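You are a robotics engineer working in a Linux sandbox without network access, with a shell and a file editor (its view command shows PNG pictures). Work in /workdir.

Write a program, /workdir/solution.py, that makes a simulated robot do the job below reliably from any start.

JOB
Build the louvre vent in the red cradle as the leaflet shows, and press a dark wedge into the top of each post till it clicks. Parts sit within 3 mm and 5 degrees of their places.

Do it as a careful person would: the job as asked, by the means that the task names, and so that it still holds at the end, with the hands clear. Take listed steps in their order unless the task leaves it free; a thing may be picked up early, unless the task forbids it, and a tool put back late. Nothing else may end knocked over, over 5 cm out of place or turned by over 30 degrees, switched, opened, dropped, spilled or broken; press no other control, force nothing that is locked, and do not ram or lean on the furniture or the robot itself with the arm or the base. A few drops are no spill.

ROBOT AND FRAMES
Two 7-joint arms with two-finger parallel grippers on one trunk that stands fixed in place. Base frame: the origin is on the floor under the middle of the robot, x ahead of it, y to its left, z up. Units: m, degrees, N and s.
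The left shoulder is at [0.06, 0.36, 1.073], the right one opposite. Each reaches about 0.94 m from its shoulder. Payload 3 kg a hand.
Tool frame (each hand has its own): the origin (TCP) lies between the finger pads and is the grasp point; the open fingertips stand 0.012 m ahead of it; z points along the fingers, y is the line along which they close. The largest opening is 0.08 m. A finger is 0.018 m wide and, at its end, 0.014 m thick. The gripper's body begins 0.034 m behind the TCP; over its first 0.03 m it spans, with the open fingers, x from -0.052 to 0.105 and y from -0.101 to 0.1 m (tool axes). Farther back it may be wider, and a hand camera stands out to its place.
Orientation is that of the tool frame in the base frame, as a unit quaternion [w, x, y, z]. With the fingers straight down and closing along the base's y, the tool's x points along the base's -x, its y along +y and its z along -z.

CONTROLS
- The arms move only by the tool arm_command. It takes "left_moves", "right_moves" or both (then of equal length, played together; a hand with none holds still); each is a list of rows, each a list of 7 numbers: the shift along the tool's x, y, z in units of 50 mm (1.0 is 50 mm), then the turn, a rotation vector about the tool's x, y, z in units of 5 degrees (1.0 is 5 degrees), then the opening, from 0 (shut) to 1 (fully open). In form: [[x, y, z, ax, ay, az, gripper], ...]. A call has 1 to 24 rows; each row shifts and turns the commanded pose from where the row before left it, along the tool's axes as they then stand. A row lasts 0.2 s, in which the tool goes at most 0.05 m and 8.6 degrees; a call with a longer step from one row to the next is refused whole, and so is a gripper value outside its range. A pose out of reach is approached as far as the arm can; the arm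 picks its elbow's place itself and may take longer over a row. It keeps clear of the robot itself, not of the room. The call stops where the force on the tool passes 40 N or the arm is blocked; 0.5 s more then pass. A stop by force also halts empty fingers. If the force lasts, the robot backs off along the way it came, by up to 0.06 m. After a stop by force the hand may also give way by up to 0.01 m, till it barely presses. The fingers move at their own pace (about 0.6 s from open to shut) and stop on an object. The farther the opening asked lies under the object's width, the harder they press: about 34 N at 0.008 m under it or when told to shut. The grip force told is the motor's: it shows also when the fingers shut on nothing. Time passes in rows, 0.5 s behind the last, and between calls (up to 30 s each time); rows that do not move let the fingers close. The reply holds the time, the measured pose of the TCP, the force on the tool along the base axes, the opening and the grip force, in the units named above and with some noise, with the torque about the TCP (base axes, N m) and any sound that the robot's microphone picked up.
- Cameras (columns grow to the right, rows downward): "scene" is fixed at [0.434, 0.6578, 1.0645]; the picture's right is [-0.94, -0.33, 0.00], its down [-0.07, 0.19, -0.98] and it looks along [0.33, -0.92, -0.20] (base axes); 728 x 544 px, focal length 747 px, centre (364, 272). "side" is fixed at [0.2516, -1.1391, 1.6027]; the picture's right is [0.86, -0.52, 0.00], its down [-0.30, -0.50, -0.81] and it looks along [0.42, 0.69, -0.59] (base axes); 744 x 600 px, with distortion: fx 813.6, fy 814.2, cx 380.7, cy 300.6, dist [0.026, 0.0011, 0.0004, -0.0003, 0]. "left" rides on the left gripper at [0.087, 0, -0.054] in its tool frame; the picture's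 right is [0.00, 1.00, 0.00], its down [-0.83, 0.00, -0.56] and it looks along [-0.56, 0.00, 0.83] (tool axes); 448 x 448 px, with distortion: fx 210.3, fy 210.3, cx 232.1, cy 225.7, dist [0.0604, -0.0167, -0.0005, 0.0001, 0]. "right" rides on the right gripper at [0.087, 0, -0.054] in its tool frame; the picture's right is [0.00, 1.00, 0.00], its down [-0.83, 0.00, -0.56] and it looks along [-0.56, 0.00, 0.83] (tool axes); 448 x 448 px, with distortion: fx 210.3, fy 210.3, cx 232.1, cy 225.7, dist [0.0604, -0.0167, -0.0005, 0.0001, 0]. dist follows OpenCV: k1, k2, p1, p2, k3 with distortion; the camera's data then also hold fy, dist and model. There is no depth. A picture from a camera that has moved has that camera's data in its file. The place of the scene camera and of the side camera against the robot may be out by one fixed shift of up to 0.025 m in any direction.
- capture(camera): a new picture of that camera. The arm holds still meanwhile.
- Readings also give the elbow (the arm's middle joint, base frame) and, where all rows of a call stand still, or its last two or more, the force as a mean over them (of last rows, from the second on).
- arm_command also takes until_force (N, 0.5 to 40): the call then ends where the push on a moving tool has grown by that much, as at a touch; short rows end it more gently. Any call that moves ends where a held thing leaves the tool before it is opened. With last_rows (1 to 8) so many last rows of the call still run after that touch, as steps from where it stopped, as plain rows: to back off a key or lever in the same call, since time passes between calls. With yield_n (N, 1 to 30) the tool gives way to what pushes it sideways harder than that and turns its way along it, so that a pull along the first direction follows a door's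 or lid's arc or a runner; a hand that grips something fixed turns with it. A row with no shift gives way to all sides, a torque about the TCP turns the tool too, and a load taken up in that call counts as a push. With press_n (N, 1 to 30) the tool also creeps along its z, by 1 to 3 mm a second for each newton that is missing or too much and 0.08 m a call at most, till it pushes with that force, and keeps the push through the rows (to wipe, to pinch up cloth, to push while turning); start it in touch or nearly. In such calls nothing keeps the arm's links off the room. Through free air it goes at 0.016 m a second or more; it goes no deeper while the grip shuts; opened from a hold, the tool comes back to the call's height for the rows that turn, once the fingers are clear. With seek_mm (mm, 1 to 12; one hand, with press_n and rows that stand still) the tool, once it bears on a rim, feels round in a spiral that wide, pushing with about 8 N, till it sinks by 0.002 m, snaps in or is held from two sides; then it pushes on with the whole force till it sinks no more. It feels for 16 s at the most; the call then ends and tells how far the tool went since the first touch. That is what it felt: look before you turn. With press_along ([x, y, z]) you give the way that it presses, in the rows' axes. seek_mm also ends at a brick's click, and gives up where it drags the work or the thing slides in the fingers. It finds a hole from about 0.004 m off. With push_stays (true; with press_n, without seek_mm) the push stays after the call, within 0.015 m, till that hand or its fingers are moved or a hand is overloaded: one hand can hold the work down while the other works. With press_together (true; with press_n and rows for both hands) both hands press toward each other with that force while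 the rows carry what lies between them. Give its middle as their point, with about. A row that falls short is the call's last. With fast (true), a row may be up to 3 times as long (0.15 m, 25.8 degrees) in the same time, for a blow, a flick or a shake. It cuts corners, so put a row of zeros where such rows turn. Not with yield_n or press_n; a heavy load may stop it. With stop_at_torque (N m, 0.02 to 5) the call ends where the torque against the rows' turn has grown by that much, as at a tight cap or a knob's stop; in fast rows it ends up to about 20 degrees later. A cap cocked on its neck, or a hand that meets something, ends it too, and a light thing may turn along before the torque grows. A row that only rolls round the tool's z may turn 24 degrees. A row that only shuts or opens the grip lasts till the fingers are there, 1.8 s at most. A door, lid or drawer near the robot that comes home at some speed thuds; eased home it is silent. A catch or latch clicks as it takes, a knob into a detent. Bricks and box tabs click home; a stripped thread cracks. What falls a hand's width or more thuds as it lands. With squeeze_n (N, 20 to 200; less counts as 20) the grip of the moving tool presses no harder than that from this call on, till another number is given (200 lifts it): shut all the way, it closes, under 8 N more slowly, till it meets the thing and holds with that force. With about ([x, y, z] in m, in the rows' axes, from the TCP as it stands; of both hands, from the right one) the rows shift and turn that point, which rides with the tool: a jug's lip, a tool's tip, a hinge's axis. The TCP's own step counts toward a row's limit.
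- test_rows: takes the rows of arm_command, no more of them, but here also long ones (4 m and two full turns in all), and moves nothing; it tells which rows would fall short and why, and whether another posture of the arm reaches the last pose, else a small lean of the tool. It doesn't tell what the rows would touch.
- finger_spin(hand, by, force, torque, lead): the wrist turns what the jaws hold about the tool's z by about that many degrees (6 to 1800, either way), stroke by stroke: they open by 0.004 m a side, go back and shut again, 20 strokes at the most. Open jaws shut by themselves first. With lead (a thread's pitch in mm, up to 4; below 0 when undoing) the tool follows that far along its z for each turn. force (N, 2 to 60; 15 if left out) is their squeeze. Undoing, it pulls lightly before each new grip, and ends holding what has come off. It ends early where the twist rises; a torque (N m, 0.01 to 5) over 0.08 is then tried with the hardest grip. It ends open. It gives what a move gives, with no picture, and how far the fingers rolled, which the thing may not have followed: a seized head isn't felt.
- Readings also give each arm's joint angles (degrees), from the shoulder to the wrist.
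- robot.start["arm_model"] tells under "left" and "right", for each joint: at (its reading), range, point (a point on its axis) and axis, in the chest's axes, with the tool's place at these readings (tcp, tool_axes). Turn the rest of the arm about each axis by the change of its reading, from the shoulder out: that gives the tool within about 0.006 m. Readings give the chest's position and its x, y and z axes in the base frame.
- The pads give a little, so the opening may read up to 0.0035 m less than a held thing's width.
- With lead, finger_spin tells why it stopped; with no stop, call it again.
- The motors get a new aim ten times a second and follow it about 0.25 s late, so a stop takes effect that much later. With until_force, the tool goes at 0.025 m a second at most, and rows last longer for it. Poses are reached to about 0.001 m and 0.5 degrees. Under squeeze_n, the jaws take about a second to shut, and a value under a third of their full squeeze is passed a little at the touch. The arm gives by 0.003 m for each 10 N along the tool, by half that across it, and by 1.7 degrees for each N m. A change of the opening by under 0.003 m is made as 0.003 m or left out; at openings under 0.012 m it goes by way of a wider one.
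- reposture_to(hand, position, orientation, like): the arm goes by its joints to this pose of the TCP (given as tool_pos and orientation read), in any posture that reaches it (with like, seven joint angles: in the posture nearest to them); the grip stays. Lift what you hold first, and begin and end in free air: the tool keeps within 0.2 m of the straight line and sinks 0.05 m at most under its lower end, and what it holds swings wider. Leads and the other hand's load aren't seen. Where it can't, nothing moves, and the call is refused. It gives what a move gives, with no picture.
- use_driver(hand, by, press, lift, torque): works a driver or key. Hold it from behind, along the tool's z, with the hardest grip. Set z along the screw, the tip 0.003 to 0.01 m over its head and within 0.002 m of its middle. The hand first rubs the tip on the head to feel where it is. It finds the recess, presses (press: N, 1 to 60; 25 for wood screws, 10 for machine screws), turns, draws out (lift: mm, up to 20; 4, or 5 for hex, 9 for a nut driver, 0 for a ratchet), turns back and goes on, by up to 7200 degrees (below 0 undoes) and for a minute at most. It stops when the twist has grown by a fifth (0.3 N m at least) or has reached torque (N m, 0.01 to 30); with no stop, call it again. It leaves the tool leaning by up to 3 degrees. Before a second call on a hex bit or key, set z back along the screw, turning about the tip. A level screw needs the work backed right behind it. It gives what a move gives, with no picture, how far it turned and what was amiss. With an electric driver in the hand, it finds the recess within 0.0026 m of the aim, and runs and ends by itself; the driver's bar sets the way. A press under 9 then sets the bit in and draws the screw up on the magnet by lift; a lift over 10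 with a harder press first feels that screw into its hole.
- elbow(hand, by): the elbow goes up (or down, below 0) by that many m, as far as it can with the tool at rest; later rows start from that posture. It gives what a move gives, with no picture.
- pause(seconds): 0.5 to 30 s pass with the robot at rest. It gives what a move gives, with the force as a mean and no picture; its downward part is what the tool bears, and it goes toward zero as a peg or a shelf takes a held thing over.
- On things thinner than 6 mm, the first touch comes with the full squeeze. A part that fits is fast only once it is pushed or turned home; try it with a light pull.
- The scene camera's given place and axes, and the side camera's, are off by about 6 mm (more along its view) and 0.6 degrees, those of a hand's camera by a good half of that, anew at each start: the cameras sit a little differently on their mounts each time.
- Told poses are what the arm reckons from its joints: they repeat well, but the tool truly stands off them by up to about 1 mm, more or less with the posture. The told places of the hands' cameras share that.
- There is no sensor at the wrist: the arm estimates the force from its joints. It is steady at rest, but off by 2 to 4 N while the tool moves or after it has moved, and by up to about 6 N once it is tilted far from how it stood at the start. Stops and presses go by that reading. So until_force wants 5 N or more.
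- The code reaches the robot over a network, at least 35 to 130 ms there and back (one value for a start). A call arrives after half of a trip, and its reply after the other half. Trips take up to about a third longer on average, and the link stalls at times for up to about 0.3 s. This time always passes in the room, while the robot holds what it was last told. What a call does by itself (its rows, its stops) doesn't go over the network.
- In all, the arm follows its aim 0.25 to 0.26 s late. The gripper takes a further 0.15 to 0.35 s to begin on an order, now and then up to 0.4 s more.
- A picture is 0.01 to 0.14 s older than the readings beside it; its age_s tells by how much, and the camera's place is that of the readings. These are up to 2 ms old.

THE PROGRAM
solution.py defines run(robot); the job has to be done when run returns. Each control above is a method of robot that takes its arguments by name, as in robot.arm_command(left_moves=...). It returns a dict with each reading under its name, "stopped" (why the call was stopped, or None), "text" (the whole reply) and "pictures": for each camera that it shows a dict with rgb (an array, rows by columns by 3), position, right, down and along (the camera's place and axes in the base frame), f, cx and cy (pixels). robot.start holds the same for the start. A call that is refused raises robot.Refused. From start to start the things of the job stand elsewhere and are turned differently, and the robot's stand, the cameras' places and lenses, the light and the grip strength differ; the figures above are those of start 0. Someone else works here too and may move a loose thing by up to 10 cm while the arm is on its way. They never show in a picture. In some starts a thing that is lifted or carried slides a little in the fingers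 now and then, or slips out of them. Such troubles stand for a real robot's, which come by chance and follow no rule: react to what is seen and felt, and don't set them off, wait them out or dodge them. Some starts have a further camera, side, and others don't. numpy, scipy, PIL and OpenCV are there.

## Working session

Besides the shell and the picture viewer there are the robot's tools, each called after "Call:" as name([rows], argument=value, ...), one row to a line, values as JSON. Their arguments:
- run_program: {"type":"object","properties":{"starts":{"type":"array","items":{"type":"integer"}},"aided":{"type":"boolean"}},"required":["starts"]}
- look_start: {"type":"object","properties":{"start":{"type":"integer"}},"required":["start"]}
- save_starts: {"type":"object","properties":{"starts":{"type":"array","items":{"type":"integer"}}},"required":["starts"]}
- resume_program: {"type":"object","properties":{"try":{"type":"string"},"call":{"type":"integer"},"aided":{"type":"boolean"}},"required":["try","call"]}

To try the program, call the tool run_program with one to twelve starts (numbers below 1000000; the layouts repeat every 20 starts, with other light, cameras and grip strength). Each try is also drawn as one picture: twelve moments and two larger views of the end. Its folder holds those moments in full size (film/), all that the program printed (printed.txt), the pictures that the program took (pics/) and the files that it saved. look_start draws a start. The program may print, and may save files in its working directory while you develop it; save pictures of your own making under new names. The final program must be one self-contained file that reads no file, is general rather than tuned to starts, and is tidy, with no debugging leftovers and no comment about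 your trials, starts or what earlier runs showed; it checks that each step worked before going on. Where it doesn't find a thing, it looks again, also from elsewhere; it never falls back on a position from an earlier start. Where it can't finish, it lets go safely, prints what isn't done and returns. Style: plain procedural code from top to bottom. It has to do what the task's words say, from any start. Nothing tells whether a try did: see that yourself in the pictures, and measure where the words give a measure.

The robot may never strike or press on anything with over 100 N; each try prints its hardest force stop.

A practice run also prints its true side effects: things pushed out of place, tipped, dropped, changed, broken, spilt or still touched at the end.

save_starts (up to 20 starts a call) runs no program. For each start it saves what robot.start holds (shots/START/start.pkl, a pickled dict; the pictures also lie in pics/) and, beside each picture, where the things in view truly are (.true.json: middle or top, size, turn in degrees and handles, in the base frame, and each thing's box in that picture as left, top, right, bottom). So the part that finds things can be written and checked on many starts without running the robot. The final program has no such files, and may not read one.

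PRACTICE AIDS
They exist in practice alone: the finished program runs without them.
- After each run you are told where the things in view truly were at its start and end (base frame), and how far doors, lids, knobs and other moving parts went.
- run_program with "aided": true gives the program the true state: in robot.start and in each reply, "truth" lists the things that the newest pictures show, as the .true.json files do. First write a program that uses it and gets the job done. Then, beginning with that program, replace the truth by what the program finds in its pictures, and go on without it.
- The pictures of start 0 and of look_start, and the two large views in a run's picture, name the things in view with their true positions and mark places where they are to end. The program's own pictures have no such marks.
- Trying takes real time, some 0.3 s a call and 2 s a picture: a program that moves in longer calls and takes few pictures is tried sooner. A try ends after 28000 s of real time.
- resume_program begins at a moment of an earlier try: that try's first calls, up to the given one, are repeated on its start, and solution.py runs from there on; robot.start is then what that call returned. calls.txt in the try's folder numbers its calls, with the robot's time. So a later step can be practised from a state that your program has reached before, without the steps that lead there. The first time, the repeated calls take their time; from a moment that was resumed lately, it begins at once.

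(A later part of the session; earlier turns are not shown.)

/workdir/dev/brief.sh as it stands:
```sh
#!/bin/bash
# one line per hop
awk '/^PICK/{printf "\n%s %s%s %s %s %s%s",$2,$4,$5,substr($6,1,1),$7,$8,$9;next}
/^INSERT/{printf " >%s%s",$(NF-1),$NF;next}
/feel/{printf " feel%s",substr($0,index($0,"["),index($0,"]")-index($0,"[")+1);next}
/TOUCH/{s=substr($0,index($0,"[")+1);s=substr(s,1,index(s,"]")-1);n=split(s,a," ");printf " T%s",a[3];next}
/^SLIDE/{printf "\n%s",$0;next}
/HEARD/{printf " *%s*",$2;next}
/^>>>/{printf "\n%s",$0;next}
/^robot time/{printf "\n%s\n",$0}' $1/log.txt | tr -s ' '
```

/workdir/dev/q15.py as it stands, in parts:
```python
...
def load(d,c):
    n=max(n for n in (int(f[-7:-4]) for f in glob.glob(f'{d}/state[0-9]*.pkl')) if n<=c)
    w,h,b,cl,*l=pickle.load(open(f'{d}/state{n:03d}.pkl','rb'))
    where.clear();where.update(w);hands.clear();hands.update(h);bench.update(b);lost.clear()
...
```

Call:
run_program(starts=[438,418,414,415])

```text
start 438: the program ran to its end; ended at 965 s after 472 calls; force stops 0; side effects: none; picture: runs/056_start438/film.png
truly, at the start (base frame, m): red vent cradle middle [0.837, -0.168, 0.755], turned -49.0 degrees; dark bottom rail middle [0.8, -0.462, 0.762], turned -9.0 degrees; light top rail middle [0.84, -0.585, 0.759], turned 151.0 degrees; pale slat middle [0.81, 0.213, 0.804], turned -45.0 degrees; pale slat middle [0.81, 0.169, 0.804], turned -45.0 degrees; pale slat middle [0.81, 0.125, 0.804], turned -45.0 degrees; pale slat middle [0.81, 0.081, 0.804], turned -45.0 degrees; pale slat middle [0.81, 0.037, 0.804], turned -45.0 degrees; tenoned post middle [0.734, 0.349, 0.764], turned -89.0 degrees; tenoned post middle [0.73, 0.035, 0.812], turned -90.0 degrees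; dark wedge middle [0.73, 0.15, 0.773], turned -90.0 degrees; dark wedge middle [0.73, 0.1, 0.773], turned -90.0 degrees; slat rack middle [0.77, 0.125, 0.754], turned -90.0 degrees; orange work shirt middle [0.773, 0.48, 0.75], its own corners (two of the hem, then the upper outer ends) [[0.931, 0.525, 0.749], [0.931, 0.433, 0.75], [0.828, 0.38, 0.75], [0.828, 0.58, 0.75]], the middle of its top edge [0.956, 0.48, 0.742], 29% lying open
truly, at the end (base frame, m): red vent cradle middle [0.837, -0.168, 0.755], turned -49.0 degrees; dark bottom rail middle [0.837, -0.168, 0.773], turned -49.0 degrees; light top rail middle [0.837, -0.168, 0.876], turned 131.0 degrees; pale slat middle [0.859, -0.194, 0.825], turned -4.0 degrees; pale slat middle [0.815, -0.142, 0.825], turned -4.0 degrees; pale slat middle [0.793, -0.116, 0.825], turned -4.0 degrees; pale slat middle [0.837, -0.168, 0.825], turned -4.0 degrees; pale slat middle [0.881, -0.22, 0.825], turned -4.0 degrees; tenoned post middle [0.763, -0.082, 0.829], turned -49.0 degrees; tenoned post middle [0.91, -0.254, 0.829], turned -49.0 degrees; dark wedge middle [0.91, -0.254, 0.892], turned 131.0 degrees; dark wedge middle [0.726, 0.101, 0.779], turned -91.0 degrees
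the post has slipped out of the fingers
the post has slipped out of the fingers
the wedge has slipped out of the fingers
the wedge is not where it was
the wedge is not where it was
the wedge is not where it was
the wedge is not where it was
the wedge is not where it was
the wedge is not where it was
the wedge is not where it was
the wedge is not where it was
the wedge is not where it was
the wedge is not where it was
Not done, because the wedge does not come to sit: wedge on top rail

start 418: the program ran to its end; ended at 635 s after 338 calls; force stops 0; side effects: none; picture: runs/056_start418/film.png
truly, at the start (base frame, m): red vent cradle middle [0.837, -0.168, 0.755], turned -49.0 degrees; dark bottom rail middle [0.8, -0.461, 0.762], turned -9.0 degrees; light top rail middle [0.84, -0.585, 0.759], turned 151.0 degrees; pale slat middle [0.81, 0.213, 0.804], turned -45.0 degrees; pale slat middle [0.81, 0.169, 0.804], turned -45.0 degrees; pale slat middle [0.81, 0.125, 0.804], turned -45.0 degrees; pale slat middle [0.81, 0.081, 0.804], turned -45.0 degrees; pale slat middle [0.81, 0.037, 0.804], turned -45.0 degrees; tenoned post middle [0.734, 0.349, 0.764], turned -89.0 degrees; tenoned post middle [0.73, 0.035, 0.812], turned -90.0 degrees; dark wedge middle [0.73, 0.15, 0.773], turned -90.0 degrees; dark wedge middle [0.73, 0.1, 0.773], turned -90.0 degrees; slat rack middle [0.77, 0.125, 0.754], turned -90.0 degrees
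truly, at the end (base frame, m): red vent cradle middle [0.837, -0.168, 0.755], turned -49.0 degrees; dark bottom rail middle [0.837, -0.168, 0.773], turned -49.0 degrees; light top rail middle [0.837, -0.168, 0.876], turned 131.0 degrees; pale slat middle [0.859, -0.193, 0.825], turned -4.0 degrees; pale slat middle [0.815, -0.142, 0.825], turned -4.0 degrees; pale slat middle [0.793, -0.116, 0.825], turned -4.0 degrees; pale slat middle [0.837, -0.168, 0.825], turned -4.0 degrees; pale slat middle [0.881, -0.219, 0.825], turned -4.0 degrees; tenoned post middle [0.763, -0.082, 0.829], turned -50.0 degrees; tenoned post middle [0.91, -0.254, 0.829], turned -49.0 degrees; dark wedge middle [0.91, -0.254, 0.892], turned 131.0 degrees; dark wedge middle [0.763, -0.082, 0.892], turned -49.0 degrees
the post has slipped out of the fingers
the post has slipped out of the fingers
the post has slipped out of the fingers
The vent is built.

start 414: the program ran to its end; ended at 540 s after 256 calls; force stops 0; side effects: none; picture: runs/056_start414/film.png
truly, at the start (base frame, m): red vent cradle middle [0.776, -0.124, 0.755], turned 167.0 degrees; dark bottom rail middle [0.781, -0.373, 0.762], turned -14.0 degrees; light top rail middle [0.76, -0.455, 0.759], turned -14.0 degrees; pale slat middle [0.769, 0.295, 0.804], turned -48.0 degrees; pale slat middle [0.766, 0.251, 0.804], turned -48.0 degrees; pale slat middle [0.764, 0.208, 0.804], turned -48.0 degrees; pale slat middle [0.762, 0.164, 0.804], turned -48.0 degrees; pale slat middle [0.759, 0.12, 0.804], turned -48.0 degrees; tenoned post middle [0.689, 0.302, 0.812], turned -93.0 degrees; tenoned post middle [0.679, 0.122, 0.812], turned -93.0 degrees; dark wedge middle [0.685, 0.237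, 0.773], turned -93.0 degrees; dark wedge middle [0.683, 0.187, 0.773], turned -93.0 degrees; slat rack middle [0.724, 0.21, 0.754], turned -93.0 degrees; orange work shirt middle [0.723, 0.58, 0.751], its own corners (two of the hem, then the upper outer ends) [[0.881, 0.625, 0.748], [0.881, 0.533, 0.75], [0.778, 0.48, 0.75], [0.778, 0.68, 0.75]], the middle of its top edge [0.906, 0.58, 0.742], 29% lying open; vent rail board middle [0.77, -0.414, 0.744], turned -104.0 degrees
truly, at the end (base frame, m): red vent cradle middle [0.776, -0.124, 0.755], turned 167.0 degrees; dark bottom rail middle [0.776, -0.124, 0.773], turned -13.0 degrees; light top rail middle [0.776, -0.125, 0.876], turned -13.0 degrees; pale slat middle [0.743, -0.116, 0.825], turned 32.0 degrees; pale slat middle [0.776, -0.124, 0.825], turned 32.0 degrees; pale slat middle [0.709, -0.109, 0.825], turned 32.0 degrees; pale slat middle [0.809, -0.132, 0.825], turned -148.0 degrees; pale slat middle [0.842, -0.14, 0.825], turned -148.0 degrees; tenoned post middle [0.666, -0.098, 0.829], turned -13.0 degrees; tenoned post middle [0.886, -0.151, 0.829], turned 167.0 degrees; dark wedge middle [0.666, -0.098, 0.892], turned -13.0 degrees; dark wedge middle [0.886, -0.151, 0.892], turned 166.0 degrees; orange work shirt middle [0.723, 0.58, 0.751], its own corners (two of the hem, then the upper outer ends) [[0.881, 0.625, 0.748], [0.881, 0.533, 0.75], [0.778, 0.48, 0.75], [0.778, 0.68, 0.75]], the middle of its top edge [0.906, 0.58, 0.742], 29% lying open
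truly, parts that move: brown spares carton back bottom flap turns from 90 (shut) to 0 (open) degrees: 0 at the start, 0 to 0 on the way, 0 at the end
the post has slipped out of the fingers
the post has slipped out of the fingers
the post has slipped out of the fingers
the post has slipped out of the fingers
The vent is built.

start 415: the program ran to its end; ended at 1765 s after 708 calls; force stops 0; side effects: lv post0 on the floor; picture: runs/056_start415/film.png
truly, at the start (base frame, m): red vent cradle middle [0.751, -0.11, 0.755], turned -65.0 degrees; dark bottom rail middle [0.825, -0.338, 0.762], turned -173.0 degrees; light top rail middle [0.891, -0.488, 0.759], turned -168.0 degrees; pale slat middle [0.806, 0.312, 0.804], turned -42.0 degrees; pale slat middle [0.808, 0.268, 0.804], turned -42.0 degrees; pale slat middle [0.81, 0.224, 0.804], turned -42.0 degrees; pale slat middle [0.812, 0.18, 0.804], turned -42.0 degrees; pale slat middle [0.815, 0.136, 0.804], turned -42.0 degrees; tenoned post middle [0.701, 0.439, 0.771], turned -1.0 degrees; tenoned post middle [0.735, 0.13, 0.812], turned -87.0 degrees; dark wedge middle [0.729, 0.245, 0.773], turned -87.0 degrees; dark wedge middle [0.732, 0.195, 0.773], turned -87.0 degrees; slat rack middle [0.77, 0.222, 0.754], turned -87.0 degrees; vent rail board middle [0.802, -0.411, 0.744], turned -90.0 degrees
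truly, at the end (base frame, m): red vent cradle middle [0.751, -0.111, 0.755], turned -65.0 degrees; dark bottom rail middle [0.75, -0.111, 0.773], turned 115.0 degrees; light top rail middle [0.891, -0.488, 0.759], turned -168.0 degrees; pale slat middle [0.779, -0.172, 0.825], turned 160.0 degrees; pale slat middle [0.765, -0.141, 0.825], turned 160.0 degrees; pale slat middle [0.75, -0.11, 0.825], turned 160.0 degrees; pale slat middle [0.722, -0.049, 0.825], turned 160.0 degrees; pale slat middle [0.736, -0.08, 0.825], turned 160.0 degrees; tenoned post middle [0.6, 0.146, 0.013], turned -177.0 degrees; tenoned post middle [0.798, -0.213, 0.829], turned -65.0 degrees; dark wedge middle [0.728, 0.245, 0.773], turned -87.0 degrees; dark wedge middle [0.731, 0.195, 0.773], turned -87.0 degrees
truly, parts that move: brown spares carton back bottom flap turns from 90 (shut) to 0 (open) degrees: 0 at the start, 0 to 0 on the way, 0 at the end
the slat does not go into its seat
the post has slipped out of the fingers
the post has slipped out of the fingers
the post is not to be found
the post has slipped out of the fingers
the post is not where it was
the post is not to be found
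the post is not to be found
the post is not to be found
the post is not to be found
the post is not to be found
the post is not to be found
Not done, because the post does not come to sit: post on bottom rail, top rail on bottom rail, wedge on top rail
```

```bash
cd /workdir; dev/brief.sh runs/056_start415 | tail -22 | cut -c1-160; n=$(grep -n "TESTDROP" runs/056_start415/log.txt | head -1 | cut -d: -f1); sed -n "$((n-8)),\$p" runs/056_start415/log.txt | grep -v "travel\|discover" | head -110 | cut -c1-170
```

```text
>>> TESTDROP ['post 1'] [0.7007, 0.4299, 0.7989]
206 post1 r w14 lean0 >rail',0)
>>> TESTDROP ['post 1'] [0.6342, -0.022, 1.1326]
>>> the post has slipped out of the fingers
254 post1 r w44 lean-20
>>> TESTDROP ['post 1'] [0.7341, 0.1292, 0.8711]
>>> the post has slipped out of the fingers T117.9
>>> the post is not to be found
352 post1 r w44 lean-28
>>> TESTDROP ['post 1'] [0.7334, 0.1313, 0.8703]
>>> the post has slipped out of the fingers T112.7
404 post1 r w14 lean-20 >rail',0) T4.5
420 post2 l w44 lean0
>>> the post is not where it was
>>> the post is not to be found
>>> the post is not to be found
>>> the post is not to be found
>>> the post is not to be found
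>>> the post is not to be found
>>> the post is not to be found
>>> Not done, because the post does not come to sit: post on bottom rail, top rail on bottom rail, wedge on top rail
robot time 1766 real 2205 cpu 584 calls 704
   look 196 left t=442 faint 25
     fit post 1      0.89 (e0.92 c0.88 L334) d [-1.3 -0.6  0.1] mm [0.1 0.  0.5] deg
     end_up [0.92, 0.78, 0.8, 0.34] 0.46 
   look 198 left t=445 faint 23
     fit post 1      0.83 (e0.85 c0.88 L488) d [-0.1 -0.2  0.5] mm [ 0.1  0.1 -0.1] deg
    follow 200 left err [ 0.5  0.4 -0.3] [-0.4  0.1  0.1] F [ 0.5 -0.3  0.9] o 0.048 
    fingers left 0 -> 0.026 30.1 [ 0.3 -0.2  0.8]
>>> TESTDROP ['post 1'] [0.7007, 0.4299, 0.7989]
    follow 202 left err [ 0.1 -0.2 -5.7] [-0.4  0.1  0.1] F [ 0.  -0.9  0.3] o 0.0253 
   look 206 left t=462 faint 35
     fit post 1      0.36 (e0.45 c0.42 L433) d [14.4  0.5 -5.4] mm [ 0.7 -8.3  1.1] deg
PICK 206 t=462 post 1 right w14 lean 0 x0 z115 [0.6357 -0.0216 0.9948|-8.7 -1.9 16.0]
    follow 207 right err [-0.5 -2.2  0.5] [-0.1  0.2  0.1] F [0.6 0.2 0. ] o 0.036 
   look 208 right t=467 faint 26
     fit post 1      0.78 (e0.80 c0.99 L419) d [-1.  -9.3 -2.9] mm [ 7.1  0.9 -1. ] deg
    follow 209 right err [-0.3  2.6 -2.2] [-0.2 -0.  -0.1] F [1.5 0.2 0.1] o 0.036 
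    follow 210 right err [ 0.5 -0.9  0.2] [-0.1 -0.1 -0.1] F [1.  0.7 0.5] o 0.036 
    fingers right 0 -> 0.014 30.2 [0.3 0.3 0.5]
    fingers left 0.046 -> 0.0463 0.0 [ 0.3 -3.  -1.6]
INSERT 213 t=476 post 1 ('bottom rail', 0)
>>> TESTDROP ['post 1'] [0.6342, -0.022, 1.1326]
>>> the post has slipped out of the fingers
    fingers right 0 -> 0.0 23.3 [ 1.1 -0.9 -2.5]
FIND 219 post 1
   look 221 right t=491 faint 25
     fit cradle      0.76 (e0.77 c0.59 L2568) d [ 0.7 -1.1 -0.3] mm [-0.   0.   0.1] deg
     fit rack        0.86 (e0.87 c0.90 L1045) d [-1.1 -0.1 -0.1] mm [ 0.  -0.  -0.1] deg
     locate post 1 0.00 None
   look 224 left t=500 faint 26
     fit cradle      0.73 (e0.74 c0.69 L1702) d [-1.3  0.7  0.2] mm [-0.1 -0.  -0.2] deg
     fit rack        0.87 (e0.87 c0.78 L1309) d [1.1 1.1 0.4] mm [0.  0.  0.1] deg
     fit post 1      0.20 (e0.36 c0.26 L50) d [-0.   0.   0.1] mm [-0. -0. -0.] deg
     fit post 1      0.18 (e0.22 c0.47 L393) d [-0.   0.1  0. ] mm [-0.3 -0.1 -0. ] deg
     locate post 1 0.35 bottom rail
   look 227 right t=508 faint 25
     fit cradle      0.76 (e0.76 c0.68 L2799) d [ 1.8 -0.7 -0.6] mm [-0.1  0.   0.3] deg
     locate post 1 0.00 None
   look 229 right t=514 faint 26
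     fit cradle      0.80 (e0.80 c0.77 L2052) d [ 0.   0.6 -0.5] mm [-0.1  0.   0. ] deg
     locate post 1 0.00 None
   look 232 left t=522 faint 29
     fit cradle      0.84 (e0.84 c0.76 L1973) d [-0.7  0.2  0. ] mm [-0.1  0.  -0.1] deg
     fit rack        0.78 (e0.79 c0.69 L984) d [-0.5 -0.9  0.2] mm [ 0.   0.  -0.1] deg
     fit post 1      0.40 (e0.43 c0.56 L248) d [ 0.1 -0.2 -1.9] mm [-0.9  2.1  0. ] deg
     locate post 1 0.55 bottom rail
    follow 234 right err [ 1.1 -2.  -0. ] [-0.   0.1 -0.2] F [2.1 0.6 0. ] o 0.08 
   look 235 right t=533 faint 22
     fit cradle      0.71 (e0.71 c0.66 L3343) d [-0.2 -1.  -0.5] mm [-0.   0.   0.1] deg
     fit rack        0.86 (e0.86 c0.94 L1309) d [-0.6 -0.8  0.1] mm [ 0.  -0.   0.2] deg
     fit post 1      0.13 (e0.17 c0.39 L404) d [-0.2  0.   1.6] mm [-2.4 -2.4  0.5] deg
     confirm 0.28 [0.7046 -0.0076 0.7692|0.8 -4.0 115.5]
    follow 236 right err [-1.1  2.  -1.1] [-0.1 -0.   0.3] F [ 1.5 -1.8  0.9] o 0.08 
   look 237 right t=535 faint 23
     fit cradle      0.85 (e0.86 c0.80 L2523) d [ 0.3  0.4 -0.3] mm [-0.  0. -0.] deg
     fit rack        0.85 (e0.86 c0.89 L1239) d [ 0.  -0.2  0.2] mm [-0.  0.  0.] deg
     locate post 1 0.00 None
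   look 240 left t=545 faint 27
     fit rack        0.83 (e0.83 c0.91 L1285) d [1.2 0.  0.3] mm [-0.  -0.  -0.1] deg
     locate post 1 0.00 None
    follow 242 right err [-0.2 -1.4  2. ] [ 0.   0.  -0.2] F [0.9 0.5 0.3] o 0.08 
   look 243 right t=553 faint 23
     locate post 1 0.16 None
    follow 244 right err [ 1.2 -0.1 -2.1] [-0.1 -0.2  0.3] F [ 0.9 -1.1  0. ] o 0.08 
    follow 245 left err [-2.7  0.3 -2.8] [ 0.2  0.5 -0.2] F [ 1.  -0.2 -0.6] o 0.08 
   look 246 left t=562 faint 28
     fit cradle      0.80 (e0.81 c0.74 L1504) d [-0.7 -0.3  0.1] mm [-0.1  0.  -0.2] deg
     fit rack        0.85 (e0.86 c0.77 L1179) d [-0.5  2.3  0.5] mm [ 0.1 -0.  -0.1] deg
     fit post 1      0.40 (e0.42 c0.58 L250) d [-0.3 -0.2  3.8] mm [ 1.4 -2.3 -0.3] deg
     locate post 1 0.55 bottom rail
    follow 247 left err [ 1.3 -2.4 -0.9] [ 0.2 -0.3 -0. ] F [ 0.1 -0.5 -0.5] o 0.08 
    follow 248 right err [-0.5 -0.7  2.2] [ 0.3 -0.2 -0.2] F [0.4 0.1 0.3] o 0.08 
   look 249 right t=573 faint 22
     fit cradle      0.70 (e0.70 c0.66 L3394) d [ 0.3  0.3 -0.4] mm [-0.   0.   0.2] deg
     fit rack        0.85 (e0.86 c0.95 L1319) d [-0.3 -2.3 -0.2] mm [-0.  -0.   0.2] deg
     fit post 1      0.10 (e0.13 c0.39 L383) d [-0.   0.  -0.3] mm [-0.5 -0.1 -0. ] deg
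     confirm 0.25 [0.7043 -0.0077 0.7674|-0.3 -0.6 115.1]
   look 251 right t=577 faint 28
     fit cradle      0.76 (e0.76 c0.78 L2285) d [ 1.4  1.  -0.5] mm [-0.1 -0.   0.1] deg
     fit rack        0.82 (e0.83 c0.82 L857) d [ 0.1 -1.6 -0.1] mm [ 0.  -0.   0.1] deg
     locate post 1 0.53 None
   look 254 left t=586 faint 23
     fit cradle      0.87 (e0.87 c0.67 L2538) d [-1.9  0.3  0.3] mm [ 0.  -0.  -0.4] deg
     fit rack        0.86 (e0.86 c0.81 L1634) d [0.5 2.6 0.7] mm [ 0.   0.  -0.1] deg
     fit post 1      0.55 (e0.56 c0.62 L373) d [  7.7  26.9 -13.6] mm [-0.8 -0.2  7.7] deg
     confirm 0.67 [0.7334 0.1280 0.7548|-0.8 0.2 87.2]
PICK 254 t=586 post 1 right w44 lean -20 x0 z94 [0.7334 0.1280 0.7548|-0.8 0.2 87.2]
    follow 255 left err [ 1.   1.9 -0.9] [-0.2 -0.2  0.1] F [-0.4 -0.4 -0.3] o 0.08 
    follow 256 right err [ 1.9 -1.6 -2.3] [-0.3  0.3 -0.2] F [ 2.  -1.5 -0.2] o 0.066 
   look 257 right t=593 faint 21
     fit post 1      0.73 (e0.74 c0.82 L595) d [ 1.3  1.4 -1.1] mm [0.8 0.3 5. ] deg
     end_up [0.74, 0.76, 0.87, 0.55] 0.1 
    follow 259 right err [ 0.8 -0.9 -1.2] [-0.  -0.2 -0.1] F [ 1.7 -0.6  0.5] o 0.066 
    fingers right 0 -> 0.0435 30.2 [ 1.8 -0.4  0.2]
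>>> TESTDROP ['post 1'] [0.7341, 0.1292, 0.8711]
>>> the post has slipped out of the fingers
    fingers right 0 -> 0.0218 29.8 [ 0.9 -0.8 -0.2]
    follow 264 right err [  0.2  -0.1 117.9] [ 0. -0.  0.] F [ 0.9 -1.3 -0.4] o 0.0218 TOUCH
    fingers right 0.0338 -> 0.0338 0.0 [ 0.6 -1.4 -0.6]
FIND 267 post 1
    follow 268 right err [ 2.6 -1.1  1.9] [-0.1 -0.1  0.5] F [ 2.1 -0.9 -0.2] o 0.0338 
   look 270 left t=615 faint 22
     fit cradle      0.84 (e0.84 c0.69 L1864) d [-0.5 -0.4 -0.2] mm [-0.1  0.1  0.1] deg
     fit rack        0.87 (e0.87 c0.82 L1528) d [ 0.  -0.1  0.8] mm [ 0.  0. -0.] deg
     fit post 1      0.31 (e0.34 c0.53 L575) d [-0.   0.1 -0. ] mm [-1.6 -0.  -0. ] deg
     locate post 1 0.46 bottom rail
   look 273 right t=625 faint 22
     fit cradle      0.71 (e0.71 c0.67 L3338) d [ 1.3 -1.3 -0.5] mm [-0.   0.   0.2] deg
     fit rack        0.86 (e0.87 c0.93 L1288) d [-0.9 -0.7 -0. ] mm [-0.   0.   0.1] deg
     fit post 1      0.13 (e0.17 c0.39 L399) d [-0.3  0.   1.2] mm [-2.2 -2.8  0.4] deg
     confirm 0.28 [0.7046 -0.0075 0.7689|1.3 -4.0 115.4]
```

```bash
cd /workdir; n=$(grep -n "TESTDROP \['wedge" runs/056_start438/log.txt | head -1 | cut -d: -f1); sed -n "$((n-8)),\$p" runs/056_start438/log.txt | grep -v "travel" | head -60 | cut -c1-170
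```

```text
sed: invalid option -- '8'
Usage: sed [OPTION]... {script-only-if-no-other-script} [input-file]...

  -n, --quiet, --silent
                 suppress automatic printing of pattern space
      --debug
                 annotate program execution
  -e script, --expression=script
                 add the script to the commands to be executed
  -f script-file, --file=script-file
                 add the contents of script-file to the commands to be executed
  --follow-symlinks
                 follow symlinks when processing in place
  -i[SUFFIX], --in-place[=SUFFIX]
                 edit files in place (makes backup if SUFFIX supplied)
  -l N, --line-length=N
                 specify the desired line-wrap length for the 'l' command
  --posix
                 disable all GNU extensions.
  -E, -r, --regexp-extended
                 use extended regular expressions in the script
                 (for portability use POSIX -E).
  -s, --separate
                 consider files as separate rather than as a single,
                 continuous long stream.
      --sandbox
                 operate in sandbox mode (disable e/r/w commands).
  -u, --unbuffered
                 load minimal amounts of data from the input files and flush
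                 the output buffers more often
  -z, --null-data
                 separate lines by NUL characters
      --help     display this help and exit
      --version  output version information and exit

If no -e, --expression, -f, or --file option is given, then the first
non-option argument is taken as the sed script to interpret.  All
remaining arguments are names of input files; if no input files are
specified, then the standard input is read.

GNU sed home page: <https://www.gnu.org/software/sed/>.
General help using GNU software: <https://www.gnu.org/gethelp/>.
```

```bash
cd /workdir; n=$(grep -n "wedge has slipped" runs/056_start438/log.txt | head -1 | cut -d: -f1); sed -n "$((n-10)),\$p" runs/056_start438/log.txt | grep -v "travel\|fit cradle" | head -64 | cut -c1-170
```

```text
   look 319 left t=657 faint 18
     fit rack        0.93 (e0.94 c0.86 L1127) d [ 1.7 -1.3  0.4] mm [ 0.  -0.2  0.3] deg
     discover rack left 0.93 [0.7691 0.1233 0.7397|-0.2 -0.2 -89.9]
     fit wedge 2     0.62 (e0.70 c0.71 L81) d [-0.   0.  -0.2] mm [-0.1 -0.1 -0. ] deg
   look 321 left t=660 faint 12
     fit rack        0.94 (e0.95 c0.79 L1213) d [-1.3 -0.   0.6] mm [-0.  -0.4 -0. ] deg
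     fit wedge 2     0.81 (e0.86 c0.71 L156) d [-0.   0.1  0.1] mm [-0.3  0.1 -0. ] deg
    follow 323 left err [ 0.3 -1.4 -1. ] [-0.3 -0.2 -0. ] F [ 0.1 -0.7 -0.6] o 0.042 
    fingers left 0 -> 0.0192 42.7 [ 0.1 -0.9 -0.6]
>>> the wedge has slipped out of the fingers
    fingers left 0 -> 0.0 28.8 [-0.2 -1.8  1.1]
FIND 329 wedge 2
   look 331 left t=674 faint 19
     fit rack        0.92 (e0.93 c0.98 L1120) d [-0.8  2.1  0.7] mm [ 0.1 -0.  -0.1] deg
     discover wedge 2 left 0.06 [0.9209 -0.2101 0.7695|-0.0 -0.0 39.4]
     locate wedge 2 0.05 None
   look 333 left t=678 faint 21
     fit rack        0.83 (e0.84 c0.99 L1070) d [ 0.7 -0.6  0.5] mm [ 0.1 -0.   0.1] deg
     discover wedge 2 left 0.29 [0.7288 -0.0689 0.7941|-12.4 85.6 13.3]
     fit wedge 2     0.21 (e0.25 c0.58 L59) d [ 0.  -0.   0.1] mm [0. 0. 0.] deg
     locate wedge 2 0.49 rack
   look 336 left t=683 faint 13
     fit rack        0.89 (e0.89 c0.92 L1769) d [-0.4 -0.5  0.2] mm [ 0.2 -0.  -0. ] deg
     fit wedge 2     0.46 (e0.51 c0.94 L87) d [-0.4 -0.4 -5.1] mm [ 1.5 -2.2  0.2] deg
     confirm 0.74 [0.7298 0.1004 0.7521|-0.4 -3.0 -89.7]
PICK 336 t=683 wedge 2 right w20 lean -12 x0 z32 [0.7298 0.1004 0.7521|-0.4 -3.0 -89.7]
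    follow 338 right err [-0.2  0.1  2.4] [-0.1 -0.2  0.1] F [-1.5  0.3 -0.2] o 0.0423 
   look 339 right t=690 faint 22
     fit rack        0.89 (e0.89 c0.95 L1644) d [-2.6 -0.4 -0.3] mm [-0.   0.1  0.1] deg
     discover rack right 0.89 [0.7697 0.1277 0.7399|0.2 0.0 -89.8]
     fit wedge 2     0.25 (e0.27 c0.73 L93) d [-0.4 -0.4  5.3] mm [ 1.4 -2.5  0.1] deg
>>> the wedge is not where it was
FIND 341 wedge 2
    follow 343 left err [-1.6 -1.7 -0.3] [ 0.3  0.2 -0.2] F [ 1.3 -1.8  0.9] o 0.08 
   look 344 left t=699 faint 19
     fit rack        0.89 (e0.89 c0.98 L1112) d [2.5 1.3 0.5] mm [ 0.1 -0.  -0.1] deg
     discover wedge 2 left 0.25 [0.9239 -0.2130 0.7698|0.0 0.0 38.6]
     fit wedge 2     0.25 (e0.32 c0.52 L61) d [-0.4 -0.  -0.3] mm [ 0.  -1.8 -0.2] deg
     locate wedge 2 0.53 rack
   look 347 left t=705 faint 13
     fit rack        0.87 (e0.87 c0.93 L1770) d [ 0.6 -1.1  0.3] mm [ 0.1 -0.   0.1] deg
     fit wedge 2     0.33 (e0.36 c0.82 L112) d [ 0.5 -0.9 -0.3] mm [ 3.6  2.2 -0.1] deg
     confirm 0.61 [0.7291 0.0990 0.7572|4.6 -1.3 -90.0]
   look 349 left t=707 faint 22
     fit rack        0.83 (e0.84 c0.99 L1066) d [0.1 0.4 0.2] mm [ 0. -0. -0.] deg
     discover wedge 2 left 0.23 [0.7319 0.0958 0.7700|-49.4 26.0 116.3]
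     fit wedge 2     0.27 (e0.31 c0.70 L63) d [ 0.2 -0.1  1.9] mm [ 0.3  0.7 -0.1] deg
     locate wedge 2 0.55 rack
   look 352 left t=712 faint 13
     fit rack        0.89 (e0.89 c0.86 L1737) d [-0.7 -0.2  0. ] mm [ 0.1 -0.  -0. ] deg
     fit wedge 2     0.39 (e0.43 c0.85 L89) d [-0.5 -0.2 -2.5] mm [ 0.9 -2.4  0.2] deg
     confirm 0.67 [0.7300 0.1007 0.7548|-1.1 -2.7 -89.8]
PICK 352 t=712 wedge 2 left w20 lean -12 x0 z32 [0.7300 0.1007 0.7548|-1.1 -2.7 -89.8]
   look 354 left t=716 faint 18
     fit rack        0.89 (e0.89 c0.83 L1123) d [ 1.4 -1.3 -0.4] mm [-0.  -0.2  0.1] deg
     discover rack left 0.88 [0.7690 0.1237 0.7401|-0.1 -0.2 -89.8]
     fit wedge 2     0.28 (e0.31 c0.71 L92) d [ 0.1 -0.3  1.9] mm [ 1.3  0.9 -0.2] deg
>>> the wedge is not where it was
FIND 356 wedge 2
   look 358 left t=723 faint 19
     fit rack        0.91 (e0.92 c0.98 L1114) d [-1.4  1.6  0.4] mm [ 0.1  0.  -0.1] deg
     discover wedge 2 left 0.28 [0.7872 -0.0743 0.7799|46.7 -96.3 -96.3]
     locate wedge 2 0.28 None
   look 360 left t=726 faint 22
```

```bash
cd /workdir; cat src/3_plan.py
```

```text
# ---------------------------------------------------------------- choosing grips and routes

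DOWN = np.diag([-1.0, 1, -1, 1])
FULL_STRETCH = 0.712  # from the shoulder to the wrist
SYMMETRY = np.array([at(), at(yaw=180)])
PRECARIOUS = 40  # the cost of standing a part on the bench between two grips
BINDING = 90  # that of leaving a post in the rail, which can hang on its tenon when it is lifted again
BENCH_SPOTS = [at(x, y) for x in (0.05, 0.09, 0.14, 0.20, 0.26) for y in (0, 0.05, -0.05, 0.1, -0.1)]  # from its edge


def grips(yaw, width, points, leans, cost):
    """Grips as (tool pose in the part's frame, width, cost). A lean below 0 lowers the hand's camera."""
    return [(at(*point) @ at(yaw=yaw + flip) @ DOWN @ frame(turn=(0, lean, 0)), width,
             cost + (point[0] / 0.04) ** 2 + (lean / (20 if lean > 0 else 28)) ** 2)
            for point in points for flip in (0, 180) for lean in leans]


def side_grips(yaw, width, places, leans):
    """Grips across a part, with the fingertips just short of its middle plane."""
    return [(at(z=z, yaw=yaw + flip) @ DOWN @ frame(turn=(0, lean, 0))
             @ at(z=-0.013 - 0.009 * abs(np.tan(np.radians(lean - 90)))),
             width, 2 * (lean > 0) + ((abs(lean) - 90) / 20) ** 2 + ((z - places[0]) / 0.025) ** 2)
            for z in places for flip in (0, 180) for lean in leans]


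def tumbled_grips(name, thickness):
    """Grips on a rail that lies on one of its edges or upside down."""
    on_edge = grips(0, thickness, [(x, 0, 0.018) for x in (-0.05, 0, 0.05)], (-8, 0, 15, 30), 0)
    upturned = grips(0, 0.044, [(x, 0, thickness + 0.001) for x in (-0.04, 0, 0.04)], (15, 28, 40), 0)
    turns = frame((0, 0, thickness / 2), [(90, 0, 0), (-90, 0, 0)])
    return ([(turn @ pose, *rest) for pose, *rest in on_edge for turn in turns]
            + [(END_OVER_END[name] @ pose, *rest) for pose, *rest in upturned])


LEANS = (-44, -36, -28, -20, -12, 0, 12, 20, 28, 36)
ALONG_RAIL = (-0.06, -0.04, -0.02, 0, 0.02, 0.04, 0.06)

# Grips from above, with which a part can be seated.
GRIPS = {
    'bottom rail': grips(0, 0.044, [(x, 0, 0.026) for x in ALONG_RAIL], (-8, 0), 0)
    + grips(0, 0.044, [(x, 0, 0.029) for x in ALONG_RAIL], (15, 30, 40), 0),
    'top rail': grips(0, 0.044, [(x, 0, 0.018) for x in ALONG_RAIL], (-8, 0), 0)
    + grips(0, 0.044, [(x, 0, 0.021) for x in ALONG_RAIL], (-8, 0, 15, 30, 40), 0.5),
    'slat': grips(90, 0.04, [(0, 0, 0.104)], LEANS, 0) + grips(0, 0.006, [(0, 0, 0.105)], LEANS, 0.5),
    'post': grips(0, 0.044, [(0, 0, 0.094)], LEANS, 0) + grips(0, 0.022, [(0, 0, 0.115)], LEANS, 0.5)
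    + grips(90, 0.014, [(0, 0, 0.115)], LEANS, 0.7),
    'wedge': grips(0, 0.02, [(0, 0, 0.032)], LEANS + (44, 52), 0) + grips(90, 0.0066, [(0, 0, 0.032)], LEANS, 25),
}

# Grips on a part that does not stand upright; it is then held upright for the other hand to take.
SIDE_LEANS = (-45, -60, -75, -90, -105, -120, 75, 90, 105, 120, 135)
SIDE_GRIPS = {
    'slat': side_grips(90, 0.04, (0.045, 0.06, 0.025, 0.008), SIDE_LEANS)
    + side_grips(0, 0.006, (0.045, 0.06, 0.025, 0.008), SIDE_LEANS),
    'post': side_grips(0, 0.044, (0.05, 0.03), SIDE_LEANS) + side_grips(90, 0.026, (0.05, 0.03), SIDE_LEANS),
    'wedge': side_grips(0, 0.02, (0.008,), SIDE_LEANS[2:]) + side_grips(90, 0.0045, (0.008,), SIDE_LEANS[2:]),
    'bottom rail': tumbled_grips('bottom rail', 0.026),
    'top rail': tumbled_grips('top rail', 0.02),
}


def posture(hand, tools):
    """With the elbow up: the arm's stretch, the bend of its wrist and the roll of its last joint."""
    z = tools[..., :3, 2]
    line = tools[..., :3, 3] - 0.207 * z - hands[hand]['shoulder']
    forearm = line
    for _ in range(3):
        offset = unit(forearm - z * dot(forearm, z))
        stretch = norm(line - 0.088 * offset, axis=-1, keepdims=True)
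        ahead = unit(line - 0.088 * offset)
        droop = np.arccos(np.clip((stretch ** 2 + 0.0476) / (0.7856 * stretch), -1, 1)) + 0.211
        forearm = ahead * np.cos(droop) - unit((0, 0, 1) - ahead * ahead[..., 2:]) * np.sin(droop)
    roll = np.degrees(np.arctan2(dot(offset, tools[..., :3, 1]), -dot(offset, tools[..., :3, 0])))
    roll = ((-roll if hand == 'left' else roll) + 225) % 360 - 225
    return stretch[..., 0], np.degrees(np.arccos(np.clip(dot(forearm, z), -1, 1)))[..., 0], roll[..., 0]


def strain(hand, tools):
    """The cost of holding the tool in these poses; infinite where the arm can't."""
    stretch, bend, roll = posture(hand, tools)
    cost = (np.maximum(stretch - 0.69, 0) / 0.02) ** 2 + (np.maximum(35 - bend, 0) / 15) ** 2 + 0.3 * (roll / 180) ** 2
    cost += (np.maximum(abs(roll + 45) - 135, 0) / 12) ** 2
    able = (stretch < FULL_STRETCH) & (stretch > 0.3) & (bend > 12) & (bend < 150) & (abs(roll + 45) < 157)
    return np.where(able, cost, np.inf)


def sky(but=()):
    """The height above which a hand and its load pass over everything except the leaflet."""
    return heights(blocks_of(fixed_things([*but, 'leaflet'])))[1].max(initial=bench['top'] + 0.13) + 0.018


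def rate(hand, name, part, choices, around):
    """For a part in this pose: the cost of each grip, and how wide the fingers can open there."""
    tools = part @ np.array([grip[0] for grip in choices])
    rise = max(0, sky([name]) - heights(part @ SHAPES[kind(name)]['blocks'])[0].min())
    cost = np.maximum(strain(hand, tools), strain(hand, at(z=rise) @ tools)) + [grip[2] for grip in choices]
    cost[tools[:, 2, 2] > -0.6] = np.inf
    for pose in [pose for failed, pose in setbacks if failed == hand]:
        cost += 8 * ((norm((tools - pose)[:, :3, 3], axis=1) < 0.015) & (norm(turn_of(inv(pose) @ tools), axis=1) < 10))
    openings = np.zeros(len(tools))
    able = np.nonzero(np.isfinite(cost))[0]
    if len(able):
        spares = np.array([0.011, 0.006, 0.003])
        wide = np.array([choices[i][1] for i in able])[:, None] + 2 * spares
        fingers = np.array([tools[i] @ FINGERS[round(opening * 1000)] for i, row in zip(able, wide) for opening in row])
        tight = crowding(clearance(fingers, around), 0.002).reshape(-1, 3) + 0.002 / spares
        cost[able] += tight.min(1) + crowding(clearance(tools[able, None] @ HAND_BLOCKS, around) - 0.002, 0.005)
        openings[able] = np.minimum(wide[np.arange(len(able)), tight.argmin(1)], 0.08)
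    return cost, openings


def crowding(gap, scale):
    return np.where(gap > 0.0003, scale / np.maximum(gap, 0.0003), np.inf)


def seat_pose(seat, name):
    """A seat is a holder and the number of its hole, or 'bench' and the number of a spot to stand on."""
    holder, number = seat
    if holder == 'bench':
        return at(bench['front'], 0, bench['top']) @ BENCH_SPOTS[number]
    return pose_of(holder) @ SEATS[kind(holder), kind(name)][0][number]


def occupant(seat, name):
    """The part of this one's kind that sits in the seat, if any."""
    for other in family(seat[0]):
        if kind(other) == kind(name) and norm(pose_of(other)[:2, 3] - seat_pose(seat, name)[:2, 3]) < 0.012:
            return other


def free_seats(name):
    holders = [holder for holder in where if (kind(holder), kind(name)) in SEATS and root_of(holder) in FIXTURES]
    seats = [(holder, i) for holder in holders for i in range(len(SEATS[kind(holder), kind(name)][0]))]
    return [seat for seat in seats if occupant(seat, name) is None]


def free_spots(name):
    spots = [('bench', i) for i in range(len(BENCH_SPOTS))]
    bodies = np.array([seat_pose(spot, name) for spot in spots])[:, None] @ SHAPES[kind(name)]['blocks']
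    return [spot for spot, gap in zip(spots, clearance(bodies, blocks_of(fixed_things([name])))) if gap > 0.025][:3]


def self_clear(name, choices):
    """Those grips in which the part stays clear of the hand's body."""
    bodies = np.array([grip[0] for grip in choices])[:, None] @ HAND_BLOCKS
    return [grip for grip, gap in zip(choices, clearance(bodies, SHAPES[kind(name)]['blocks'])) if gap > 0.003]


def ways(name, goal):
    """The seats open to a part, the cost from each on to the goal, and the cost through each by hand and grip."""
    choices, around = self_clear(name, GRIPS[kind(name)]), obstacles([name])
    seats = [goal] + [seat for seat in free_seats(name) if seat != goal] + free_spots(name)
    costs = np.array([[[rate(hand, name, seat_pose(seat, name) @ twin, choices, around)[0] for twin in SYMMETRY]
                       for hand in hands] for seat in seats]).min(2)
    stops = {'bench': PRECARIOUS, 'bottom rail': BINDING if kind(name) == 'post' else 5}
    hop = (costs[:, None] + costs[None]).min((2, 3)) + [[stops.get(holder, 5)] for holder, _ in seats]
    togo = np.r_[0 if occupant(goal, name) in (None, name) else np.inf, np.full(len(seats) - 1, np.inf)]
    for _ in range(3):
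        togo = np.minimum(togo, (hop + togo).min(1))
    return seats, togo, costs + togo[:, None, None]


def retreat(tools):
    """The two poses by which a hand draws back from a part that it has handed over, without sinking far."""
    back = tools @ at(z=-0.03)
    return back, frame(-0.14 * unit(np.minimum(tools[..., :3, 2], (1, 1, 0)))) @ back


def offering(hand, grip, around):
    """The cost and the pose of the tool that holds a part upright, in a side grip, for the other hand to take."""
    grip = grip @ frame(turn=(0, max(0, 40 - np.degrees(np.arccos(grip[2, 2]))), 0))  # a wrist can't point straight up
    height, across = sky() + max(0.1, -heights(grip @ WRIST)[0] - 0.05), -np.sign(hands[hand]['shoulder'][1])
    places = [(0.63, y * across, height) for y in (0, 0.07, 0.14)]
    tools = np.concatenate([frame(place, np.arange(24)[:, None] * (0, 0, 15)) for place in places]) @ grip
    way = np.stack([tools, *retreat(tools)], 1)
    cost = strain(hand, way).max(1) + crowding(clearance(way @ WRIST, around), 0.01)
    cost += 6 - 6 * unit(tools[:, :2, 2]) @ (0.34, 0.94 * across) + 4 * across * tools[:, 1, 3]
    return cost.min(), tools[cost.argmin()]


def surroundings(name):
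    """All that the fingers must keep clear of when they take a part."""
    giver = where[name][0]
    if giver not in hands:
        return obstacles([name])
    return np.concatenate([obstacles([name]), hand_blocks(giver), [pose_of(giver) @ WRIST]])


def best_grip(name, goal):
    """The cost of a part's cheapest way to its goal seat, and the hand and the grip that it begins with."""
    choices, around, giver = self_clear(name, GRIPS[kind(name)]), surroundings(name), where[name][0]
    onward, options = ways(name, goal)[2], []
    ends = [np.eye(4)] + [END_OVER_END['slat']] * (kind(name) == 'slat' and giver is None)
    for (h, hand), end in itertools.product(enumerate(hands), ends):
        if hand != giver:
            cost = rate(hand, name, pose_of(name) @ end, choices, around)[0] + onward[:, h].min(0)
            options += [(total, hand, grip, end) for total, grip in zip(cost, choices)]
        if giver is None:
            sides = SIDE_GRIPS[kind(name)]
            cost = rate(hand, name, pose_of(name) @ end, sides, around)[0]
            cost += 8 + min(onward[:, 1 - h].min(), PRECARIOUS + onward.min())
            options += [(total + offering(hand, grip[0], around)[0], hand, grip, end)
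                        for total, grip in zip(cost, sides) if np.isfinite(total)]
    cost, hand, grip, end = min(options, key=itemgetter(0))
    where[name] = giver, where[name][1] @ end
    return cost, hand, grip


def best_seat(name, goal):
    """For a part as it is held: the cost of its cheapest way, and that way's first seat, twin pose and opening."""
    hand, held = where[name]
    seats, togo, _ = ways(name, goal)
    grip, options = (inv(held), hands[hand]['width'], 0), []
    for (seat, onward), twin in itertools.product(zip(seats, togo), SYMMETRY):
        cost, opening = rate(hand, name, seat_pose(seat, name) @ twin, [grip], obstacles())
        options.append((cost[0] + onward, seat, twin, opening[0]))
    return min(options, key=itemgetter(0))


def touches(name):
    """The easiest ways to set shut fingertips on top of a part: their cost, the hand and the tool's pose."""
    body, around, options = blocks_of([name])[0], obstacles([name]), []
    stances = np.array([at(yaw=yaw) @ DOWN @ frame(turn=(0, lean, 0)) @ at(0.009 * np.sign(lean), 0, -0.012)
                        for yaw in range(0, 360, 30) for lean in (0, -20, 20, -36, 36, -48, 48, 60)])
    for share in (0, 0.4, -0.4, 0.8, -0.8):
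        point = body[:3, 3] + share * body[:3, norm(body[:3, :3], axis=0).argmax()]
        tools = at(z=1 / abs(inv(body)[:3, 2]).max()) @ frame(point) @ stances
        cost = crowding(clearance(tools[:, None] @ FINGERS[0], around), 0.002) + 3 * share ** 2 + 3 + 3 * tools[:, 2, 2]
        cost += crowding(clearance(tools[:, None] @ HAND_BLOCKS, around) - 0.002, 0.01)
        for hand in hands:
            total = cost + np.maximum(strain(hand, tools), strain(hand, at(z=sky() - point[2]) @ tools))
            options += [(total[i], hand, tools[i]) for i in np.argsort(total)[:4] if np.isfinite(total[i])]
    return options


def best_drag(name):
    """For a loose part that no grip reaches: a hand, and the poses between which it drags the part toward reach."""
    part, body, middle, around = pose_of(name), blocks_of([name]), middle_of(name)[:3, 3], obstacles([name])
    floor, bulk = heights(body)[0].min(), np.concatenate([FINGERS[0], HAND_BLOCKS])
    starts, leaning, best = touches(name), abs(part[2, :3]).max() < 0.995, (np.inf, None)

    def awkwardness(step):
        remote = 60 + 200 * min(norm((moved(step, middle) - state['shoulder'])[:2]) for state in hands.values())
        return min(remote, *(rate(hand, name, step @ part, SIDE_GRIPS[kind(name)], around)[0].min() for hand in hands))

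    bar = awkwardness(np.eye(4))
    lengths = np.arange(10 if 'rail' in name else 56) * 0.005  # a rail can take the board under it along
    for heading in range(0, 360, 5):
        steps = frame(lengths[:, None] * at(yaw=heading)[:3, 0])
        gaps = clearance(at(z=0.003) @ steps[:, None] @ body, around)
        climb = np.maximum(min(gaps[0], 0) - gaps, 0)  # a leaning part can slide a little way up what it leans on
        free = (np.diff(climb, prepend=0) < 0.002) & (climb < (0.02 if leaning else 0.001))
        free &= borne(middle[:2] + steps[:, :2, 3], floor - 0.006, around)
        free &= steps[:, 0, 3] >= min(0, bench['front'] + 0.04 - middle[0])
        steps[:, 2, 3] = climb
        ends = [awkwardness(step) for step in steps[:np.cumprod(free).sum():3]]
        cost, count = min(((max(pair) + 0.3 * i + 500 * climb[:3 * i + 3].max(), 3 * i + 3)
                           for i, pair in enumerate(zip(ends, ends[1:]))), default=(np.inf, 0))
        for effort, hand, tool in starts if cost < bar else ():
            if cost + effort < best[0]:
                way = steps[:count] @ tool
                total = cost + effort + strain(hand, way[-1])
                total += crowding(clearance(way[:, None] @ bulk, around).min(), 0.002)
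                best = min(best, (total, (hand, way[0], way[-1])), key=itemgetter(0))
    return best[1]
```

```bash
cd /workdir/runs/056_start438; cat ../../dev/off.py | head -40; python3 - <<'EOF'
import cv2, numpy as np, pickle
ims=[]
for n in (321,336,339,347,354):
    pic,hand=pickle.load(open('pic%03d.pkl'%n,'rb'))
    p=np.array([0.726,0.101,0.779])-np.array(pic['position'])
    z=p@pic['along']; u=int(pic['cx']+pic['f']*(p@pic['right'])/z); v=int(pic['cy']+pic['f']*(p@pic['down'])/z)
    a=cv2.resize(pic['rgb'][v-40:v+40,u-40:u+40,::-1],None,fx=4,fy=4,interpolation=cv2.INTER_CUBIC)
    b=cv2.resize(cv2.imread('v%03d.jpg'%n)[2*v-80:2*v+80,2*u-80:2*u+80],None,fx=2,fy=2)
    ims.append(np.vstack([a,b]))
cv2.imwrite('/tmp/m.png',np.hstack(ims))
EOF
```

```text
"""offline helpers"""
import pickle,sys,time,glob,json
for _f in sorted(glob.glob('/workdir/src/[1-9]_*.py')): exec(compile(open(_f).read(),_f,'exec'))
np.set_printoptions(precision=2,suppress=True,linewidth=200)
def setup(st):
    where.clear()
    for h in('left','right'):
        q=st[h+'_orientation'];T=frame(st[h+'_tool_pos']);T[:3,:3]=Rotation.from_quat(q[1:]+q[:1]).as_matrix()
        where[h]=None,T;hands[h]=dict(opening=st[h+'_opening'],mount=np.eye(4),green=np.zeros(3),shoulder=np.array([.06,.36 if h=='left' else -.36,1.073]))
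NAMES={'red vent cradle':'cradle','dark bottom rail':'bottom rail','light top rail':'top rail','pale slat':'slat','tenoned post':'post','dark wedge':'wedge','slat rack':'rack'}
def truth_of(s):
    T={}
    for k in(s%20,s%20+100):
        for f in glob.glob(f'/workdir/shots/{k}/pics/*.true.json'):
            for t in json.load(open(f))['things']: T[(t['name'],tuple(np.round(t['centre'],2)))]=t
    out=[]
    for t in T.values():
        if not any(t['name']==u['name'] and norm(np.subtract(t['centre'],u['centre']))<.015 for u in out): out.append(t)
    return out
def world_from(things,flip=0):
    lying=[]
    for t in things:
        k=NAMES.get(t['name']) or ('leaflet' if 'leaflet' in t['name'] else None)
        if k in('cradle','rack','bottom rail','top rail'): where[k]=None,at(*t['centre'][:2],t['centre'][2]-t['size'][2]/2,t['yaw'])
        if k=='leaflet': where[k]=None,at(*t['centre'][:2],.74,t['yaw'])@at(y=-.0965)
        if k=='post' and t['tilt']>20: lying.append(t)
    for k in('slat','post','wedge'):
        for i,seat in enumerate(SEATS['rack',k][0]):
            P=pose_of('rack')@seat
            if k!='post' or any(t['name']=='tenoned post' and t['tilt']<20 and norm(P[:2,3]-t['centre'][:2])<.02 for t in things): where[f'{k} {i+1}']='rack',seat
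    return lying
def overlay(v,names,sc=2):
    im=np.uint8(np.clip(np.maximum(v['light'],0)**(1/2.2),0,255))[...,::-1];im=cv2.resize(im,None,fx=sc,fy=sc,interpolation=cv2.INTER_CUBIC)
    names=[n for n in names if n not in hands]
    if names:
        marks,n,l=outline(v,model_of(names),np.eye(4));ok=v['distance'][(direction_of(n),*cells(v,pixels(v,marks)))]<1.2
        for p,o in zip(pixels(v,marks).T,ok): cv2.circle(im,tuple(np.round((p+.5)*sc-.5).astype(int)),0 if sc<3 else 1,(0,255,255) if o else (255,0,255),-1)
    return im
def replay(run,n):
    w,h,b,c,*l=pickle.load(open(f'{run}/state{n-1:03d}.pkl','rb'));lost.clear();lost.update(*l);clicked.clear();clicked.update(c);where.clear();where.update(w);hands.clear();hands.update(h);bench.update(b)
```

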